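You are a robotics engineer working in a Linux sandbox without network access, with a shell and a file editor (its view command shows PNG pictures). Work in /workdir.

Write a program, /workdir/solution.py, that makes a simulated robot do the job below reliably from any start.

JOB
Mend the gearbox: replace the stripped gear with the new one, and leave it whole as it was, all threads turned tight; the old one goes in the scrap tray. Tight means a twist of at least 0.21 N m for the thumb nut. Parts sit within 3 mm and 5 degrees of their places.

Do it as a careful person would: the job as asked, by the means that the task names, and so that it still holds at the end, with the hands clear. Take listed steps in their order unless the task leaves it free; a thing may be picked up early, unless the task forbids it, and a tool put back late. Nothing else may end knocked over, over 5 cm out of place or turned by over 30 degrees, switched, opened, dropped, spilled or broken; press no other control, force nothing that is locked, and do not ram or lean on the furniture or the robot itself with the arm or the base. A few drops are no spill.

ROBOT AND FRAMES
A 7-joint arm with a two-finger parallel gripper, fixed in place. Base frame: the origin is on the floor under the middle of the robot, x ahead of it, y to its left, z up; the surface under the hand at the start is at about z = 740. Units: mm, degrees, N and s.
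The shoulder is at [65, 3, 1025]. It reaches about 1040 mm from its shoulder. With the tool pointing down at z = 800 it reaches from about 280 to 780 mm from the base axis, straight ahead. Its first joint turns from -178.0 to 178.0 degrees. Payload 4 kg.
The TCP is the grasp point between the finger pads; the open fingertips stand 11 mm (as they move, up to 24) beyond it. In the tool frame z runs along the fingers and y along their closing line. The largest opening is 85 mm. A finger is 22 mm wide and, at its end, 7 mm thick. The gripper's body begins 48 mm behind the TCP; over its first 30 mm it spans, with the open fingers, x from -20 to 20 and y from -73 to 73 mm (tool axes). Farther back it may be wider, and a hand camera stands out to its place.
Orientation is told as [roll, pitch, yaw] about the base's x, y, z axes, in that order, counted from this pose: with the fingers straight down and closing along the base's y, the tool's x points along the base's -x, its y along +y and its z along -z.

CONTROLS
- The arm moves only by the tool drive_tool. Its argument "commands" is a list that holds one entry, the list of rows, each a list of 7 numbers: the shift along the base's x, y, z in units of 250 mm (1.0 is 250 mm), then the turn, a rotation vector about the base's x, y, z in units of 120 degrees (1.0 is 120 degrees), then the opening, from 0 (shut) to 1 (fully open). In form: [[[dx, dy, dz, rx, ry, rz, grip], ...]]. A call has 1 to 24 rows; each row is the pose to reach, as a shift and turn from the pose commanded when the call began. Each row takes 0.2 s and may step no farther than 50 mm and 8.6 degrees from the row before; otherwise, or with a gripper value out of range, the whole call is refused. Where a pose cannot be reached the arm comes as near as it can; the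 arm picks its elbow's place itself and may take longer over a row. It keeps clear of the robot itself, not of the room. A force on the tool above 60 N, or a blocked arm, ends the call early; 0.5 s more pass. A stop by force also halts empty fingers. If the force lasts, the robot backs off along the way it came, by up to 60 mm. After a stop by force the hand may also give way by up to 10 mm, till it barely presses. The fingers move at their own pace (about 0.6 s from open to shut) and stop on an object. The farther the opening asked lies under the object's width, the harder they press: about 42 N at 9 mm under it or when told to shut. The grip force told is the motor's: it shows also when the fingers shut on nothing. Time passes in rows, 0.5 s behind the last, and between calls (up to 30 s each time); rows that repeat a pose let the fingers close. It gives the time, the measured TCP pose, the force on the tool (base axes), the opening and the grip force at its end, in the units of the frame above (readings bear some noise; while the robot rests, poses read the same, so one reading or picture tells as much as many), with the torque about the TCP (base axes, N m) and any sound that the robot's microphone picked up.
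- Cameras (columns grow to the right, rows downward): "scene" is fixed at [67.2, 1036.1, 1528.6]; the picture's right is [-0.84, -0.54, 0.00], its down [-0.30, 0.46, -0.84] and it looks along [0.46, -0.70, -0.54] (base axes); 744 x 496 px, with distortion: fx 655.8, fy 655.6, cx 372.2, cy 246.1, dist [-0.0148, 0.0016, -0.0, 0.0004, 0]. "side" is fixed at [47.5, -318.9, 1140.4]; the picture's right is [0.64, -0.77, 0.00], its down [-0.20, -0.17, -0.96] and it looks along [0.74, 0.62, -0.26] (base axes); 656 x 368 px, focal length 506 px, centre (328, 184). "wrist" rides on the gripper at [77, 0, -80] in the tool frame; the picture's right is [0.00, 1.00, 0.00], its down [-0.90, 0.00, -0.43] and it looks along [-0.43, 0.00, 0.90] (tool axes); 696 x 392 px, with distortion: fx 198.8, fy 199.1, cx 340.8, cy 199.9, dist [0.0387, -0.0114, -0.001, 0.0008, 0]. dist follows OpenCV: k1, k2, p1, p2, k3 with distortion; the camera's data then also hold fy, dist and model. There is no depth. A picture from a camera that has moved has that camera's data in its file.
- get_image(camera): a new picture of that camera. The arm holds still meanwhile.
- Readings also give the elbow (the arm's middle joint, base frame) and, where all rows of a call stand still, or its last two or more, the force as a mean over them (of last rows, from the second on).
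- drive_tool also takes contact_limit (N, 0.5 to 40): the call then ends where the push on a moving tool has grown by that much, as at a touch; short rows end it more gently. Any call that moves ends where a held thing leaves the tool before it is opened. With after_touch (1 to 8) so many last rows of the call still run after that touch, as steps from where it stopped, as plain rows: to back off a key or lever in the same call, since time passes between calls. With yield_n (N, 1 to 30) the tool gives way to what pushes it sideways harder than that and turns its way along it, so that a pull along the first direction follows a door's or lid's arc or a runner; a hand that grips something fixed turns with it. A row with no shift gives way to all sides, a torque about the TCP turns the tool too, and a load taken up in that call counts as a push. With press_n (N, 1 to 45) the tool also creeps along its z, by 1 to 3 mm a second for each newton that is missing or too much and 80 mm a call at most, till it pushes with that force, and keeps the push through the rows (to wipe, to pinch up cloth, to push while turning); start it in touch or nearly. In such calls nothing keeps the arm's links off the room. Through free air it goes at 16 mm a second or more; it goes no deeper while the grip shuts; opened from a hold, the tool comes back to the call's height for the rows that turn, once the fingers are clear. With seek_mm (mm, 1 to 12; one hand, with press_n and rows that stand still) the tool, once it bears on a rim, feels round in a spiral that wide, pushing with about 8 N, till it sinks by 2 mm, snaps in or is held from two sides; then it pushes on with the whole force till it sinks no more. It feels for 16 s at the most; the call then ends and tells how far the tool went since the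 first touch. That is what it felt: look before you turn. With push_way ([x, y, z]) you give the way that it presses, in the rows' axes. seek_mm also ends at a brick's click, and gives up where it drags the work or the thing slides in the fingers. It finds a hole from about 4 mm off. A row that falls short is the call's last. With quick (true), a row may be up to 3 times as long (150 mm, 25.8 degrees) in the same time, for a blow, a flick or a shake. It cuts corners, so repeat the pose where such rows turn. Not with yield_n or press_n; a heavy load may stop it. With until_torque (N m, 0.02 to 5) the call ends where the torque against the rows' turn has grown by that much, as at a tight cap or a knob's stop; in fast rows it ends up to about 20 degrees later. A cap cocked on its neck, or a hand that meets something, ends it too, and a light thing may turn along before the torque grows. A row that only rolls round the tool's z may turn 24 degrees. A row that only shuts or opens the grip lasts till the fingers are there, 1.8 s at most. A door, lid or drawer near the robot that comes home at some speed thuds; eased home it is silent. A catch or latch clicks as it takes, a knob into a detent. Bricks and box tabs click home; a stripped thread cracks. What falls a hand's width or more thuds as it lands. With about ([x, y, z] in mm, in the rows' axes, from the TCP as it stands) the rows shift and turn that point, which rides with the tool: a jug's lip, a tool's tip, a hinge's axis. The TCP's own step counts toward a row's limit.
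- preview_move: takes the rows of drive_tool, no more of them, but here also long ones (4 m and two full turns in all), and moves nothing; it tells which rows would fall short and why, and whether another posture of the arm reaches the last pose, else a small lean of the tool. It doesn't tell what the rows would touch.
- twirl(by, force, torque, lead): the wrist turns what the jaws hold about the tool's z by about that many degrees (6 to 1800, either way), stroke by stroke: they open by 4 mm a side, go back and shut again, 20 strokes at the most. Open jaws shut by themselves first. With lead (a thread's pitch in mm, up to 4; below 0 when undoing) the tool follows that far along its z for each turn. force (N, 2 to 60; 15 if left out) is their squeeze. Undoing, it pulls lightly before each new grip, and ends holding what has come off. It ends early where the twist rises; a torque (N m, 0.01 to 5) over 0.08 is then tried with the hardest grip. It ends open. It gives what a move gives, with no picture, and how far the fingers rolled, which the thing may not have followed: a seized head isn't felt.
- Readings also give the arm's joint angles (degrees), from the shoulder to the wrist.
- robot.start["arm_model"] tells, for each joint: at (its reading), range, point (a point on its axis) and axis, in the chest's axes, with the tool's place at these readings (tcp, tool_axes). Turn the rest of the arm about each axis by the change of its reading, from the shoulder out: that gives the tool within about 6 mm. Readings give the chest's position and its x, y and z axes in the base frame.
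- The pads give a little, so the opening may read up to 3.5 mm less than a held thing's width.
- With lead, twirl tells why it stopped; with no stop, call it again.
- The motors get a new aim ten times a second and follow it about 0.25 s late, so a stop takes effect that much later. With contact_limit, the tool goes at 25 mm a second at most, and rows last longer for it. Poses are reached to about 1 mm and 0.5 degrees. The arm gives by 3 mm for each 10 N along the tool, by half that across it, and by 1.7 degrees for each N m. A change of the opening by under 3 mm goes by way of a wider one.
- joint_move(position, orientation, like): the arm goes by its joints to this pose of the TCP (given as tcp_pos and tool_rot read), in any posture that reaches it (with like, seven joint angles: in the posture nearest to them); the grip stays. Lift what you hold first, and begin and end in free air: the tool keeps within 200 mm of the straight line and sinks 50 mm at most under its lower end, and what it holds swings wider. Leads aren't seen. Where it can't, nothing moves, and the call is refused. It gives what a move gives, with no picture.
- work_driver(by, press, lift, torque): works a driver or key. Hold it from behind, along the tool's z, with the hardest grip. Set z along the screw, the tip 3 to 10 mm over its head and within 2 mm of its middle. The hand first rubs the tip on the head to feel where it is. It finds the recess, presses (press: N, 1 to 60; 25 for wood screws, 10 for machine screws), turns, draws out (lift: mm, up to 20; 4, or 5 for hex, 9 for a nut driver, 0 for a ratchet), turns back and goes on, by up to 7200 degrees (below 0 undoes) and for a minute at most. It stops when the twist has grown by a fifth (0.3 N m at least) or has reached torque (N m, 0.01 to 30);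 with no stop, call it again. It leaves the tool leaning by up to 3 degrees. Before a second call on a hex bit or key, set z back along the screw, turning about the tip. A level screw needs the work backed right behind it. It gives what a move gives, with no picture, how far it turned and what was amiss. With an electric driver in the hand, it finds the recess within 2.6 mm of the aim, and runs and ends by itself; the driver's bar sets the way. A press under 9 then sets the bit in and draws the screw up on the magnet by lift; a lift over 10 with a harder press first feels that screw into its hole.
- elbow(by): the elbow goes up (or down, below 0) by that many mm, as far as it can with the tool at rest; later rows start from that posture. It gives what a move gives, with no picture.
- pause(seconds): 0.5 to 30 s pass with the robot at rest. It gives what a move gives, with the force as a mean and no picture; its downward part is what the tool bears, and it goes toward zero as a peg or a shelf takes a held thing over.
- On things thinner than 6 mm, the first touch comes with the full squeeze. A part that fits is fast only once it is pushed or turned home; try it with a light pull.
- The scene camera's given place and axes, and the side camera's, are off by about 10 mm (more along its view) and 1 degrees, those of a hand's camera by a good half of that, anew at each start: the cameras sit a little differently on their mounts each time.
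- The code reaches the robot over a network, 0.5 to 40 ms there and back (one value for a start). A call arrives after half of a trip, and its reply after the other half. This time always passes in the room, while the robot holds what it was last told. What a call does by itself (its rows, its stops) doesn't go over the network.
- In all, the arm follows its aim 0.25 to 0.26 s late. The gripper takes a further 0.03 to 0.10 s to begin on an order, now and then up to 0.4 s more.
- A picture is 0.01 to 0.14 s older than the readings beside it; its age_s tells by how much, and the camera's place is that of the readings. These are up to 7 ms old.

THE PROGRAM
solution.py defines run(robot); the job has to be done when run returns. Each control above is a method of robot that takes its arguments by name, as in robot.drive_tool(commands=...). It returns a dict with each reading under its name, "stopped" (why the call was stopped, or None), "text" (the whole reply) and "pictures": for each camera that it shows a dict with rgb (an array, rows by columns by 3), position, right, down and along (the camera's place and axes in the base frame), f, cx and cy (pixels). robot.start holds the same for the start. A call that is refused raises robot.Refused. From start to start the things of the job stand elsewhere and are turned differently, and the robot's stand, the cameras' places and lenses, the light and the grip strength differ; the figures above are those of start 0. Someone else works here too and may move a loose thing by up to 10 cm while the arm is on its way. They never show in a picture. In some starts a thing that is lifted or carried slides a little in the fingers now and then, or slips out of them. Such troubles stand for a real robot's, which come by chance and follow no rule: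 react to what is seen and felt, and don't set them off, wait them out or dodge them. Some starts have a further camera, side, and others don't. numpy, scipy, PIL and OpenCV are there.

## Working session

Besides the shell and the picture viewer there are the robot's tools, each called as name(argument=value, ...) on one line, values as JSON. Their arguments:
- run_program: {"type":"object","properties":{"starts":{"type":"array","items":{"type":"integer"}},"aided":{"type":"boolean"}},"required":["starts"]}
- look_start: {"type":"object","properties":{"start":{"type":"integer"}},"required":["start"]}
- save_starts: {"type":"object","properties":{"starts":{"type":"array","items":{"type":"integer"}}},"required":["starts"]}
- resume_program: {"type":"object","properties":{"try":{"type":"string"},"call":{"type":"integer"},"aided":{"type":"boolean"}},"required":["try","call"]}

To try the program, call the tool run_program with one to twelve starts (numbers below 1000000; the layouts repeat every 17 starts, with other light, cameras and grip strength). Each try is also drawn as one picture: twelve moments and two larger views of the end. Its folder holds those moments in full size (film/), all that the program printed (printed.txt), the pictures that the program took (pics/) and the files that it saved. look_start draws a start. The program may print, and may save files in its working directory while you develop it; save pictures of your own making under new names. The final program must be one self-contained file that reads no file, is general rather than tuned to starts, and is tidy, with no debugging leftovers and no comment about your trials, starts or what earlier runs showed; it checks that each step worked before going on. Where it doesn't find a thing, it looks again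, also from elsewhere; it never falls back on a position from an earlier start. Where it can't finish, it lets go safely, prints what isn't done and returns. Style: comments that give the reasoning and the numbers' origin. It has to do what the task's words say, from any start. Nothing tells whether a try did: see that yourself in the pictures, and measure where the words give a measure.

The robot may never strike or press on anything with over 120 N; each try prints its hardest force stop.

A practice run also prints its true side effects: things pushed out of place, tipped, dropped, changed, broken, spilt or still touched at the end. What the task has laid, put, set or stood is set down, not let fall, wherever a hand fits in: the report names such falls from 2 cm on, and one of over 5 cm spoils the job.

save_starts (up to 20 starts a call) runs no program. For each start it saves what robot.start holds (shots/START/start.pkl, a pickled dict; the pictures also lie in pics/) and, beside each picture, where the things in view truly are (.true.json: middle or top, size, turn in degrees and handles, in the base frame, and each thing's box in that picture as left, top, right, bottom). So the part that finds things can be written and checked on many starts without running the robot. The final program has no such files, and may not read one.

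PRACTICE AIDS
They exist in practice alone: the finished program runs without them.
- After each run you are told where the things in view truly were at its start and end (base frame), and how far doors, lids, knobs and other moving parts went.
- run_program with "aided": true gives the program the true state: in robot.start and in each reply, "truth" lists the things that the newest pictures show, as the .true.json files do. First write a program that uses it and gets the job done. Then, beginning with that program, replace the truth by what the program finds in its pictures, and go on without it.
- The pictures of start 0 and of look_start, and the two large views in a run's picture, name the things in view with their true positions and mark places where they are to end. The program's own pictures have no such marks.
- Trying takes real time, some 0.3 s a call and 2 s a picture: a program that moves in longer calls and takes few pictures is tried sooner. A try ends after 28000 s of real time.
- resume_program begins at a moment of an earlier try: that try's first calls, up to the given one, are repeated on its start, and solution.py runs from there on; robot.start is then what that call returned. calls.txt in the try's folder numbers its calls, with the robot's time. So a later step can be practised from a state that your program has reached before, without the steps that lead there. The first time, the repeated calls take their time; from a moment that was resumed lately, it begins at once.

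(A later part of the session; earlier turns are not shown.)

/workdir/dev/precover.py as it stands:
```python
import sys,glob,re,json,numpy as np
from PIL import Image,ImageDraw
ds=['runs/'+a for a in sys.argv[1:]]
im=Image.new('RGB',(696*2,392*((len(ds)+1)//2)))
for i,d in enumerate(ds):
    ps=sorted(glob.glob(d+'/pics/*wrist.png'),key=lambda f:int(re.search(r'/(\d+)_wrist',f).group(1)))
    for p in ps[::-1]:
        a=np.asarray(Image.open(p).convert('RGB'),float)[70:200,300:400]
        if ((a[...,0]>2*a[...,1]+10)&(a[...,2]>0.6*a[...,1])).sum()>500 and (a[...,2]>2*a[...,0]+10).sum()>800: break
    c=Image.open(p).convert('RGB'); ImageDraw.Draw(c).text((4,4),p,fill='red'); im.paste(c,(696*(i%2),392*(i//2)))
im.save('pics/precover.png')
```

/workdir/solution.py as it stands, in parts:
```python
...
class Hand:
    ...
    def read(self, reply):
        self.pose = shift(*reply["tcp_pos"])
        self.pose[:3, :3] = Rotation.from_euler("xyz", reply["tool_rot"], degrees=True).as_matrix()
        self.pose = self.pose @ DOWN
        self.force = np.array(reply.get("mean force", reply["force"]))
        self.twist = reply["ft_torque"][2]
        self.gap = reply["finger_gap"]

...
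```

View /workdir/pics/precover.png

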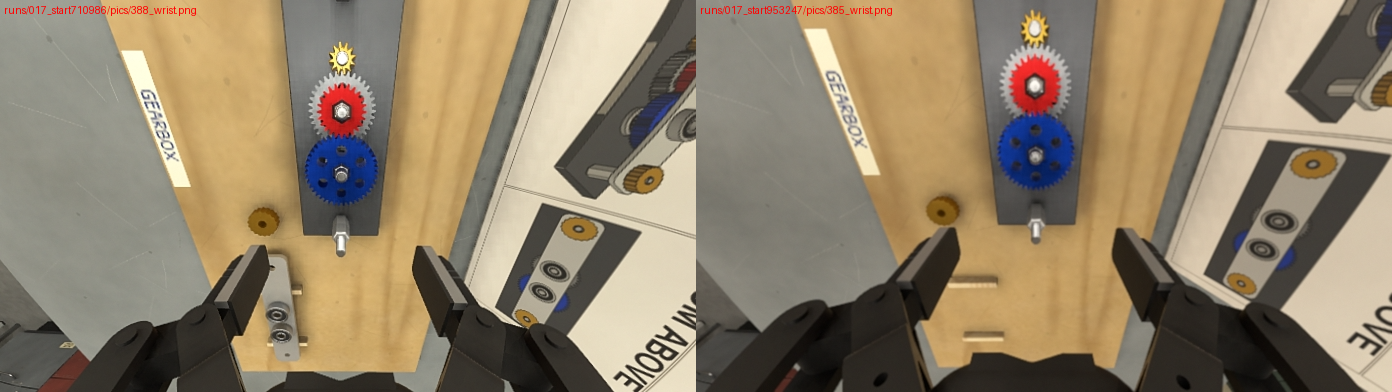

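View /workdir/pics/sheet_017_start954533.png

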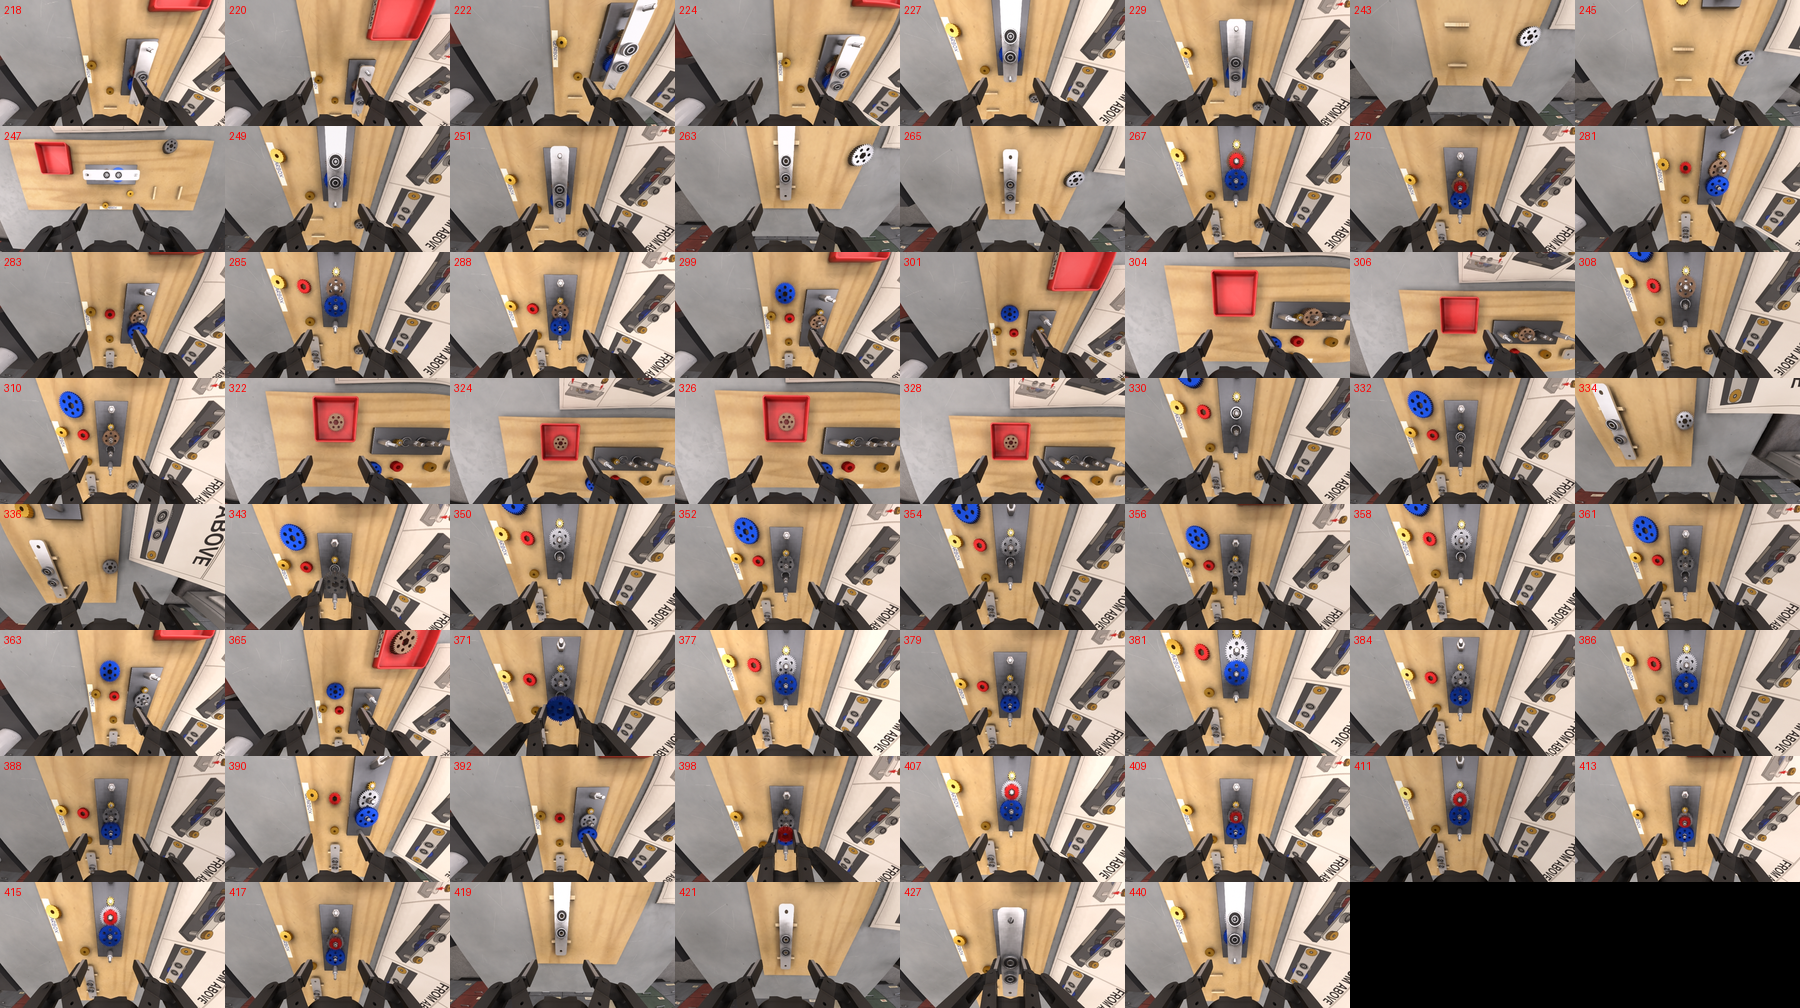

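run_program(starts=[535757,881505,294462,740034,74775,191753,143134,431217,539593,984552,291719,441209])

```text
start 535757: the program ran to its end; ended at 887 s after 578 calls; force stops 0; side effects: none; picture: runs/018_start535757/film.png
truly, at the start (base frame, mm): new gear middle [639.0, -301.0, 758.0], turned -100.0 degrees; gear spacer middle [640.0, -116.0, 776.0], turned -90.0 degrees; small gear middle [640.0, -74.0, 788.0], turned -90.0 degrees; large gear middle [640.0, -116.0, 788.0], turned -90.0 degrees; gearbox cover middle [640.0, -90.0, 803.0], turned -90.0 degrees; thumb nut middle [640.0, -4.0, 808.0], turned -90.0 degrees; thumb nut middle [640.0, -176.0, 808.0], turned -90.0 degrees; stripped gear middle [640.0, -74.0, 776.0], turned -90.0 degrees; scrap tray top [695.0, 125.0, 755.0], turned -90.0 degrees; gearbox base middle [640.0, -90.0, 784.0], turned -90.0 degrees; gearbox kit board middle [620.0, -90.0, 751.0], turned -90.0 degrees; scrap tray middle [695.0, 125.0, 765.0], turned -90.0 degrees
truly, at the end (base frame, mm): new gear middle [639.0, -74.0, 776.0], turned -90.0 degrees; gear spacer middle [639.0, -115.0, 776.0], turned -90.0 degrees; small gear middle [639.0, -73.0, 788.0], turned -90.0 degrees; large gear middle [639.0, -115.0, 788.0], turned -90.0 degrees; gearbox cover middle [639.0, -90.0, 803.0], turned -90.0 degrees; thumb nut middle [640.0, -4.0, 808.0], turned 155.0 degrees; thumb nut middle [639.0, -176.0, 808.0], turned -141.0 degrees; stripped gear middle [696.0, 124.0, 762.0], turned -95.0 degrees; scrap tray top [695.0, 125.0, 755.0], turned -90.0 degrees; gearbox base middle [639.0, -90.0, 784.0], turned -90.0 degrees; gearbox kit board middle [620.0, -90.0, 751.0], turned -90.0 degrees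; scrap tray middle [695.0, 125.0, 765.0], turned -90.0 degrees; drive gearbox leaflet middle [885.0, -116.0, 873.0], turned -91.0 degrees
A thumb nut is tight, at 0.36 N m.
A thumb nut is tight, at 0.42 N m.
The gearbox is mended and the stripped gear lies in the scrap tray.

start 881505: the program ran to its end; ended at 913 s after 574 calls; force stops 0; side effects: none; picture: runs/018_start881505/film.png
truly, at the start (base frame, mm): new gear middle [678.0, -227.0, 758.0], turned -42.0 degrees; small gear middle [640.0, 76.0, 788.0], turned -90.0 degrees; large gear middle [640.0, 35.0, 788.0], turned -90.0 degrees; gearbox cover middle [640.0, 60.0, 803.0], turned -90.0 degrees; thumb nut middle [640.0, 146.0, 808.0], turned -90.0 degrees; thumb nut middle [640.0, -26.0, 808.0], turned -90.0 degrees; stripped gear middle [640.0, 76.0, 776.0], turned -90.0 degrees; scrap tray top [695.0, 275.0, 755.0], turned -90.0 degrees; gearbox base middle [640.0, 60.0, 784.0], turned -90.0 degrees; gearbox kit board middle [620.0, 60.0, 751.0], turned -90.0 degrees
truly, at the end (base frame, mm): new gear middle [641.0, 77.0, 776.0], turned -30.0 degrees; small gear middle [641.0, 77.0, 788.0], turned -90.0 degrees; large gear middle [640.0, 35.0, 788.0], turned -90.0 degrees; gearbox cover middle [641.0, 60.0, 803.0], turned -90.0 degrees; thumb nut middle [641.0, 146.0, 808.0], turned 179.0 degrees; thumb nut middle [640.0, -26.0, 808.0], turned 178.0 degrees; stripped gear middle [694.0, 275.0, 762.0], turned -143.0 degrees; scrap tray top [695.0, 275.0, 755.0], turned -90.0 degrees; gearbox base middle [641.0, 60.0, 784.0], turned -90.0 degrees; gearbox kit board middle [620.0, 60.0, 751.0], turned -90.0 degrees; scrap tray middle [695.0, 275.0, 765.0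], turned -90.0 degrees; drive gearbox leaflet middle [887.0, 62.0, 873.0], turned -89.0 degrees
A thumb nut is tight, at 0.50 N m.
A thumb nut is tight, at 0.41 N m.
The gearbox is mended and the stripped gear lies in the scrap tray.

start 294462: the program ran to its end; ended at 887 s after 574 calls; force stops 0; side effects: none; picture: runs/018_start294462/film.png
truly, at the start (base frame, mm): new gear middle [737.0, -7.0, 758.0], turned 96.0 degrees; small gear middle [640.0, -24.0, 788.0], turned -90.0 degrees; large gear middle [640.0, -65.0, 788.0], turned -90.0 degrees; gearbox cover middle [640.0, -40.0, 803.0], turned -90.0 degrees; thumb nut middle [640.0, 46.0, 808.0], turned -90.0 degrees; thumb nut middle [640.0, -126.0, 808.0], turned -90.0 degrees; stripped gear middle [640.0, -24.0, 776.0], turned -90.0 degrees; scrap tray top [695.0, 175.0, 755.0], turned -90.0 degrees; gearbox base middle [640.0, -40.0, 784.0], turned -90.0 degrees; gearbox kit board middle [620.0, -40.0, 751.0], turned -90.0 degrees
truly, at the end (base frame, mm): new gear middle [640.0, -23.0, 776.0], turned 92.0 degrees; small gear middle [639.0, -23.0, 788.0], turned -90.0 degrees; large gear middle [640.0, -65.0, 788.0], turned -90.0 degrees; gearbox cover middle [640.0, -40.0, 803.0], turned -90.0 degrees; thumb nut middle [640.0, 46.0, 808.0], turned 178.0 degrees; thumb nut middle [639.0, -126.0, 808.0], turned -140.0 degrees; stripped gear middle [697.0, 175.0, 762.0], turned -91.0 degrees; scrap tray top [695.0, 175.0, 755.0], turned -90.0 degrees; gearbox base middle [640.0, -40.0, 784.0], turned -90.0 degrees; gearbox kit board middle [620.0, -40.0, 751.0], turned -90.0 degrees; scrap tray middle [695.0, 175.0, 765.0], turned -90.0 degrees; drive gearbox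 leaflet middle [885.0, -40.0, 873.0], turned -90.0 degrees
A thumb nut is tight, at 0.44 N m.
A thumb nut is tight, at 0.57 N m.
The gearbox is mended and the stripped gear lies in the scrap tray.

start 740034: the program ran to its end; ended at 935 s after 594 calls; force stops 0; side effects: none; picture: runs/018_start740034/film.png
truly, at the start (base frame, mm): new gear middle [707.0, -220.0, 758.0], turned -9.0 degrees; small gear middle [690.0, -24.0, 788.0], turned -90.0 degrees; large gear middle [690.0, -66.0, 788.0], turned -90.0 degrees; gearbox cover middle [690.0, -40.0, 803.0], turned -90.0 degrees; thumb nut middle [690.0, 46.0, 808.0], turned -90.0 degrees; thumb nut middle [690.0, -126.0, 808.0], turned -90.0 degrees; stripped gear middle [690.0, -24.0, 776.0], turned -90.0 degrees; scrap tray top [745.0, 175.0, 755.0], turned -90.0 degrees; gearbox base middle [690.0, -40.0, 784.0], turned -90.0 degrees; gearbox kit board middle [670.0, -40.0, 751.0], turned -90.0 degrees; scrap tray middle [745.0, 175.0, 765.0], turned -90.0 degrees
truly, at the end (base frame, mm): new gear middle [690.0, -24.0, 776.0], turned -30.0 degrees; small gear middle [690.0, -24.0, 788.0], turned -90.0 degrees; large gear middle [690.0, -66.0, 788.0], turned -90.0 degrees; gearbox cover middle [690.0, -40.0, 803.0], turned -90.0 degrees; thumb nut middle [689.0, 46.0, 808.0], turned 162.0 degrees; thumb nut middle [690.0, -126.0, 808.0], turned -121.0 degrees; stripped gear middle [745.0, 175.0, 762.0], turned -167.0 degrees; scrap tray top [745.0, 175.0, 755.0], turned -90.0 degrees; gearbox base middle [689.0, -40.0, 784.0], turned -90.0 degrees; gearbox kit board middle [670.0, -40.0, 751.0], turned -90.0 degrees; scrap tray middle [745.0, 175.0, 765.0],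 turned -90.0 degrees; drive gearbox leaflet middle [945.0, 8.0, 873.0], turned -89.0 degrees
Setback: stopped in row 1: the held thing left the tool; the commanded pose is now the measured one
A thumb nut is tight, at 0.47 N m.
A thumb nut is tight, at 0.40 N m.
The gearbox is mended and the stripped gear lies in the scrap tray.

start 74775: the program ran to its end; ended at 904 s after 567 calls; force stops 0; side effects: none; picture: runs/018_start74775/film.png
truly, at the start (base frame, mm): new gear middle [770.0, -140.0, 758.0], turned 85.0 degrees; small gear middle [690.0, -24.0, 788.0], turned -90.0 degrees; large gear middle [690.0, -65.0, 788.0], turned -90.0 degrees; gearbox cover middle [690.0, -40.0, 803.0], turned -90.0 degrees; thumb nut middle [690.0, 46.0, 808.0], turned -90.0 degrees; thumb nut middle [690.0, -126.0, 808.0], turned -90.0 degrees; stripped gear middle [690.0, -24.0, 776.0], turned -90.0 degrees; scrap tray top [745.0, 175.0, 755.0], turned -90.0 degrees
truly, at the end (base frame, mm): new gear middle [689.0, -24.0, 776.0], turned 150.0 degrees; small gear middle [689.0, -24.0, 788.0], turned -90.0 degrees; large gear middle [689.0, -66.0, 788.0], turned -90.0 degrees; gearbox cover middle [690.0, -40.0, 803.0], turned -90.0 degrees; thumb nut middle [690.0, 46.0, 808.0], turned -180.0 degrees; thumb nut middle [689.0, -126.0, 808.0], turned -144.0 degrees; stripped gear middle [745.0, 176.0, 762.0], turned -92.0 degrees; scrap tray top [745.0, 175.0, 755.0], turned -90.0 degrees; gearbox base middle [689.0, -40.0, 784.0], turned -90.0 degrees; gearbox kit board middle [670.0, -40.0, 751.0], turned -90.0 degrees; scrap tray middle [745.0, 175.0, 765.0], turned -90.0 degrees; drive gearbox leaflet middle [937.0, -34.0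, 873.0], turned -91.0 degrees
A thumb nut is tight, at 0.51 N m.
A thumb nut is tight, at 0.35 N m.
The gearbox is mended and the stripped gear lies in the scrap tray.

start 191753: the program ran to its end; ended at 897 s after 571 calls; force stops 0; side effects: none; picture: runs/018_start191753/film.png
truly, at the start (base frame, mm): new gear middle [723.0, -141.0, 758.0], turned -87.0 degrees; gear spacer middle [640.0, -16.0, 776.0], turned -90.0 degrees; small gear middle [640.0, 26.0, 788.0], turned -90.0 degrees; large gear middle [640.0, -16.0, 788.0], turned -90.0 degrees; gearbox cover middle [640.0, 10.0, 803.0], turned -90.0 degrees; thumb nut middle [640.0, 96.0, 808.0], turned -90.0 degrees; thumb nut middle [640.0, -76.0, 808.0], turned -90.0 degrees; stripped gear middle [640.0, 26.0, 776.0], turned -90.0 degrees; scrap tray top [695.0, 225.0, 755.0], turned -90.0 degrees
truly, at the end (base frame, mm): new gear middle [640.0, 26.0, 776.0], turned -90.0 degrees; gear spacer middle [640.0, -15.0, 776.0], turned -90.0 degrees; small gear middle [640.0, 26.0, 788.0], turned -90.0 degrees; large gear middle [640.0, -16.0, 788.0], turned -90.0 degrees; gearbox cover middle [639.0, 10.0, 803.0], turned -90.0 degrees; thumb nut middle [640.0, 96.0, 808.0], turned 179.0 degrees; thumb nut middle [640.0, -76.0, 808.0], turned -141.0 degrees; stripped gear middle [696.0, 226.0, 762.0], turned -87.0 degrees; scrap tray top [695.0, 225.0, 755.0], turned -90.0 degrees; gearbox base middle [640.0, 10.0, 784.0], turned -90.0 degrees; gearbox kit board middle [620.0, 10.0, 751.0], turned -90.0 degrees; scrap tray middle [695.0, 225.0, 765.0], turned -90.0 degrees; drive gearbox leaflet middle [896.0, -4.0, 873.0], turned -90.0 degrees
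A thumb nut is tight, at 0.46 N m.
A thumb nut is tight, at 0.45 N m.
The gearbox is mended and the stripped gear lies in the scrap tray.

start 143134: the program ran to its end; ended at 926 s after 577 calls; force stops 0; side effects: none; picture: runs/018_start143134/film.png
truly, at the start (base frame, mm): new gear middle [751.0, -185.0, 758.0], turned 76.0 degrees; large gear middle [690.0, 35.0, 788.0], turned -90.0 degrees; gearbox cover middle [690.0, 60.0, 803.0], turned -90.0 degrees; thumb nut middle [690.0, 146.0, 808.0], turned -90.0 degrees; thumb nut middle [690.0, -26.0, 808.0], turned -90.0 degrees; stripped gear middle [690.0, 76.0, 776.0], turned -90.0 degrees; scrap tray top [745.0, 275.0, 755.0], turned -90.0 degrees
truly, at the end (base frame, mm): new gear middle [690.0, 77.0, 776.0], turned 150.0 degrees; large gear middle [690.0, 35.0, 788.0], turned -90.0 degrees; gearbox cover middle [690.0, 60.0, 803.0], turned -90.0 degrees; thumb nut middle [690.0, 146.0, 808.0], turned 178.0 degrees; thumb nut middle [690.0, -26.0, 808.0], turned 177.0 degrees; stripped gear middle [745.0, 274.0, 762.0], turned -160.0 degrees; scrap tray top [745.0, 275.0, 755.0], turned -90.0 degrees; gearbox base middle [690.0, 60.0, 784.0], turned -90.0 degrees; gearbox kit board middle [670.0, 60.0, 751.0], turned -90.0 degrees; scrap tray middle [745.0, 275.0, 765.0], turned -90.0 degrees; drive gearbox leaflet middle [938.0, 74.0, 873.0], turned -90.0 degrees
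A thumb nut is tight, at 0.52 N m.
A thumb nut is tight, at 0.56 N m.
The gearbox is mended and the stripped gear lies in the scrap tray.

start 431217: the program ran to its end; ended at 895 s after 570 calls; force stops 0; side effects: none; picture: runs/018_start431217/film.png
truly, at the start (base frame, mm): new gear middle [725.0, -174.0, 758.0], turned 50.0 degrees; small gear middle [640.0, -24.0, 788.0], turned -90.0 degrees; large gear middle [640.0, -66.0, 788.0], turned -90.0 degrees; gearbox cover middle [640.0, -40.0, 803.0], turned -90.0 degrees; thumb nut middle [640.0, 46.0, 808.0], turned -90.0 degrees; thumb nut middle [640.0, -126.0, 808.0], turned -90.0 degrees; stripped gear middle [640.0, -24.0, 776.0], turned -90.0 degrees; scrap tray top [695.0, 175.0, 755.0], turned -90.0 degrees; gearbox base middle [640.0, -40.0, 784.0], turned -90.0 degrees; gearbox kit board middle [620.0, -40.0, 751.0], turned -90.0 degrees; scrap tray middle [695.0, 175.0, 765.0], turned -90.0 degrees
truly, at the end (base frame, mm): new gear middle [640.0, -24.0, 776.0], turned 30.0 degrees; small gear middle [640.0, -24.0, 788.0], turned -90.0 degrees; large gear middle [640.0, -65.0, 788.0], turned -90.0 degrees; gearbox cover middle [640.0, -40.0, 803.0], turned -90.0 degrees; thumb nut middle [640.0, 46.0, 808.0], turned 138.0 degrees; thumb nut middle [640.0, -126.0, 808.0], turned -102.0 degrees; stripped gear middle [695.0, 175.0, 762.0], turned -151.0 degrees; scrap tray top [695.0, 175.0, 755.0], turned -90.0 degrees; gearbox base middle [640.0, -40.0, 784.0], turned -90.0 degrees; gearbox kit board middle [620.0, -40.0, 751.0], turned -90.0 degrees; scrap tray middle [695.0, 175.0, 765.0], turned -90.0 degrees; drive gearbox leaflet middle [893.0, -39.0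, 873.0], turned -88.0 degrees
A thumb nut is tight, at 0.59 N m.
A thumb nut is tight, at 0.44 N m.
The gearbox is mended and the stripped gear lies in the scrap tray.

start 539593: the program ran to its end; ended at 924 s after 581 calls; force stops 0; side effects: none; picture: runs/018_start539593/film.png
truly, at the start (base frame, mm): new gear middle [670.0, -303.0, 758.0], turned -67.0 degrees; small gear middle [640.0, -74.0, 788.0], turned -90.0 degrees; large gear middle [640.0, -116.0, 788.0], turned -90.0 degrees; gearbox cover middle [640.0, -90.0, 803.0], turned -90.0 degrees; thumb nut middle [640.0, -4.0, 808.0], turned -90.0 degrees; thumb nut middle [640.0, -176.0, 808.0], turned -90.0 degrees; stripped gear middle [640.0, -74.0, 776.0], turned -90.0 degrees; scrap tray top [695.0, 125.0, 755.0], turned -90.0 degrees; scrap tray middle [695.0, 125.0, 765.0], turned -90.0 degrees; gearbox base middle [640.0, -90.0, 784.0], turned -90.0 degrees; gearbox kit board middle [620.0, -90.0, 751.0], turned -90.0 degrees
truly, at the end (base frame, mm): new gear middle [640.0, -73.0, 776.0], turned -90.0 degrees; small gear middle [640.0, -73.0, 788.0], turned -90.0 degrees; large gear middle [640.0, -115.0, 788.0], turned -90.0 degrees; gearbox cover middle [640.0, -90.0, 803.0], turned -90.0 degrees; thumb nut middle [640.0, -4.0, 808.0], turned 137.0 degrees; thumb nut middle [640.0, -176.0, 808.0], turned -143.0 degrees; stripped gear middle [696.0, 126.0, 762.0], turned -95.0 degrees; scrap tray top [695.0, 125.0, 755.0], turned -90.0 degrees; gearbox base middle [640.0, -90.0, 784.0], turned -90.0 degrees; gearbox kit board middle [620.0, -90.0, 751.0], turned -90.0 degrees; scrap tray middle [695.0, 125.0, 765.0], turned -90.0 degrees; drive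 gearbox leaflet middle [885.0, -90.0, 873.0], turned -90.0 degrees
Setback: the fingers shut to 0 mm, which is not the new gear
A thumb nut is tight, at 0.45 N m.
A thumb nut is tight, at 0.57 N m.
The gearbox is mended and the stripped gear lies in the scrap tray.

start 984552: the program ran to its end; ended at 938 s after 567 calls; force stops 0; side effects: none; picture: runs/018_start984552/film.png
truly, at the start (base frame, mm): new gear middle [708.0, -62.0, 758.0], turned 11.0 degrees; small gear middle [740.0, 126.0, 788.0], turned -90.0 degrees; large gear middle [740.0, 85.0, 788.0], turned -90.0 degrees; gearbox cover middle [740.0, 110.0, 803.0], turned -90.0 degrees; thumb nut middle [740.0, 196.0, 808.0], turned -90.0 degrees; thumb nut middle [740.0, 24.0, 808.0], turned -90.0 degrees; stripped gear middle [740.0, 126.0, 776.0], turned -90.0 degrees; scrap tray top [795.0, 325.0, 755.0], turned -90.0 degrees; gearbox kit board middle [720.0, 110.0, 751.0], turned -90.0 degrees; gearbox base middle [740.0, 110.0, 784.0], turned -90.0 degrees; scrap tray middle [795.0, 325.0, 765.0], turned -90.0 degrees
truly, at the end (base frame, mm): new gear middle [740.0, 127.0, 776.0], turned 32.0 degrees; small gear middle [740.0, 127.0, 788.0], turned -90.0 degrees; large gear middle [740.0, 85.0, 788.0], turned -90.0 degrees; gearbox cover middle [741.0, 110.0, 803.0], turned -90.0 degrees; thumb nut middle [740.0, 196.0, 808.0], turned 159.0 degrees; thumb nut middle [740.0, 24.0, 808.0], turned -142.0 degrees; stripped gear middle [794.0, 325.0, 762.0], turned -158.0 degrees; scrap tray top [795.0, 325.0, 755.0], turned -90.0 degrees; gearbox base middle [740.0, 110.0, 784.0], turned -90.0 degrees; gearbox kit board middle [720.0, 110.0, 751.0],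 turned -90.0 degrees; scrap tray middle [795.0, 325.0, 765.0], turned -90.0 degrees; drive gearbox leaflet middle [985.0, 110.0, 873.0], turned -90.0 degrees
A thumb nut is tight, at 0.53 N m.
A thumb nut is tight, at 0.50 N m.
The gearbox is mended and the stripped gear lies in the scrap tray.

start 291719: the program ran to its end; ended at 900 s after 576 calls; force stops 0; side effects: none; picture: runs/018_start291719/film.png
truly, at the start (base frame, mm): new gear middle [696.0, -147.0, 758.0], turned -124.0 degrees; small gear middle [640.0, 26.0, 788.0], turned -90.0 degrees; large gear middle [640.0, -16.0, 788.0], turned -90.0 degrees; gearbox cover middle [640.0, 10.0, 803.0], turned -90.0 degrees; thumb nut middle [640.0, 96.0, 808.0], turned -90.0 degrees; thumb nut middle [640.0, -76.0, 808.0], turned -90.0 degrees; stripped gear middle [640.0, 26.0, 776.0], turned -90.0 degrees; scrap tray top [695.0, 225.0, 755.0], turned -90.0 degrees; gearbox base middle [640.0, 10.0, 784.0], turned -90.0 degrees; gearbox kit board middle [620.0, 10.0, 751.0], turned -90.0 degrees; scrap tray middle [695.0, 225.0, 765.0], turned -90.0 degrees
truly, at the end (base frame, mm): new gear middle [639.0, 27.0, 776.0], turned -150.0 degrees; large gear middle [640.0, -15.0, 788.0], turned -90.0 degrees; gearbox cover middle [639.0, 11.0, 803.0], turned -90.0 degrees; thumb nut middle [639.0, 96.0, 808.0], turned 179.0 degrees; thumb nut middle [640.0, -76.0, 808.0], turned 178.0 degrees; stripped gear middle [695.0, 225.0, 762.0], turned -147.0 degrees; scrap tray top [695.0, 225.0, 755.0], turned -90.0 degrees; gearbox base middle [639.0, 10.0, 784.0], turned -90.0 degrees; gearbox kit board middle [620.0, 10.0, 751.0], turned -90.0 degrees; scrap tray middle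 [695.0, 225.0, 765.0], turned -90.0 degrees; drive gearbox leaflet middle [889.0, 7.0, 873.0], turned -89.0 degrees
A thumb nut is tight, at 0.53 N m.
A thumb nut is tight, at 0.50 N m.
The gearbox is mended and the stripped gear lies in the scrap tray.

start 441209: the program ran to its end; ended at 938 s after 596 calls; force stops 0; side effects: none; picture: runs/018_start441209/film.png
truly, at the start (base frame, mm): new gear middle [801.0, -12.0, 758.0], turned -5.0 degrees; gear spacer middle [690.0, -66.0, 776.0], turned -90.0 degrees; small gear middle [690.0, -24.0, 788.0], turned -90.0 degrees; large gear middle [690.0, -66.0, 788.0], turned -90.0 degrees; gearbox cover middle [690.0, -40.0, 803.0], turned -90.0 degrees; thumb nut middle [690.0, 46.0, 808.0], turned -90.0 degrees; thumb nut middle [690.0, -126.0, 808.0], turned -90.0 degrees; stripped gear middle [690.0, -24.0, 776.0], turned -90.0 degrees; scrap tray top [745.0, 175.0, 755.0], turned -90.0 degrees
truly, at the end (base frame, mm): new gear middle [689.0, -23.0, 776.0], turned 90.0 degrees; gear spacer middle [690.0, -65.0, 776.0], turned -90.0 degrees; small gear middle [689.0, -23.0, 788.0], turned -88.0 degrees; large gear middle [690.0, -65.0, 788.0], turned -90.0 degrees; gearbox cover middle [689.0, -40.0, 803.0], turned -90.0 degrees; thumb nut middle [689.0, 46.0, 808.0], turned 163.0 degrees; thumb nut middle [690.0, -126.0, 808.0], turned -97.0 degrees; stripped gear middle [744.0, 175.0, 762.0], turned -167.0 degrees; scrap tray top [745.0, 175.0, 755.0], turned -90.0 degrees; gearbox base middle [689.0, -40.0, 784.0], turned -90.0 degrees; gearbox kit board middle [670.0, -40.0, 751.0], turned -90.0 degrees; scrap tray middle [745.0, 175.0, 765.0], turned -90.0 degrees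; drive gearbox leaflet middle [935.0, -40.0, 873.0], turned -90.0 degrees
A thumb nut is tight, at 0.37 N m.
A thumb nut is tight, at 0.44 N m.
The gearbox is mended and the stripped gear lies in the scrap tray.
```

```bash
cd /workdir; python3 dev/precover.py 018_start143134 018_start291719; cmp solution.py runs/018_start441209/solution.py && echo same; grep -nE "open\(|pickle|truth|DEV|import os" solution.py; echo "slip tries:" $(grep -l "left the tool" runs/01[78]_start*/printed.txt | wc -l); cat runs/01[78]_start*/printed.txt | sed 's/row [0-9]*/row N/' | grep Setback | sort | uniq -c; cat runs/01[78]_start*/printed.txt | grep -o "at 0\.[0-9]*" | sort | sed -n '1p;$p'; ls -d runs/01[78]_start* | sed 's/.*start//' | awk '{print $1%17}' | sort -nu | wc -l
```

```text
same
slip tries: 6
     10 Setback: stopped in row N: the held thing left the tool; the commanded pose is now the measured one
      1 Setback: the cover has left the fingers
      1 Setback: the cover stops 6 mm short of its seat
      1 Setback: the fingers met something on their way to the new gear
      2 Setback: the fingers shut to 0 mm, which is not the large gear
      1 Setback: the fingers shut to 0 mm, which is not the new gear
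      1 Setback: the fingers shut to 0 mm, which is not the small gear
      1 Setback: the small gear stops 5 mm short of its seat
      4 Setback: the thumb nut has to be laid flat first
at 0.34
at 0.61
17
```

View /workdir/pics/precover.png

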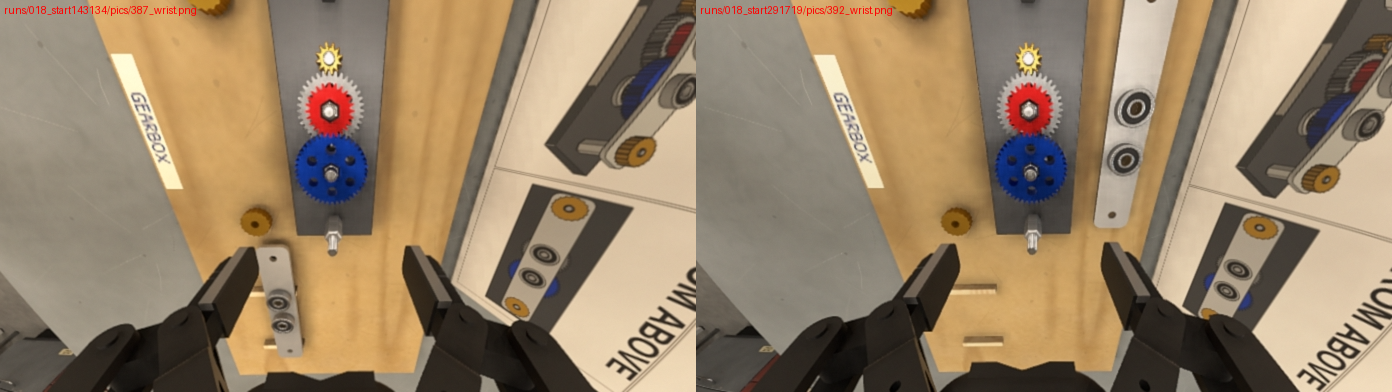

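```bash
cd /workdir && cmp solution.py dev/bak/final_017.py && echo "identical to the tried version" && wc -l solution.py && python3 -c "import ast;ast.parse(open('solution.py').read());print('parses')" && (grep -nE "open\(|pickle|truth|imwrite|\.save\(|DEV" solution.py || echo "no file access / aids")
```

```text
identical to the tried version
1562 solution.py
parses
no file access / aids
```

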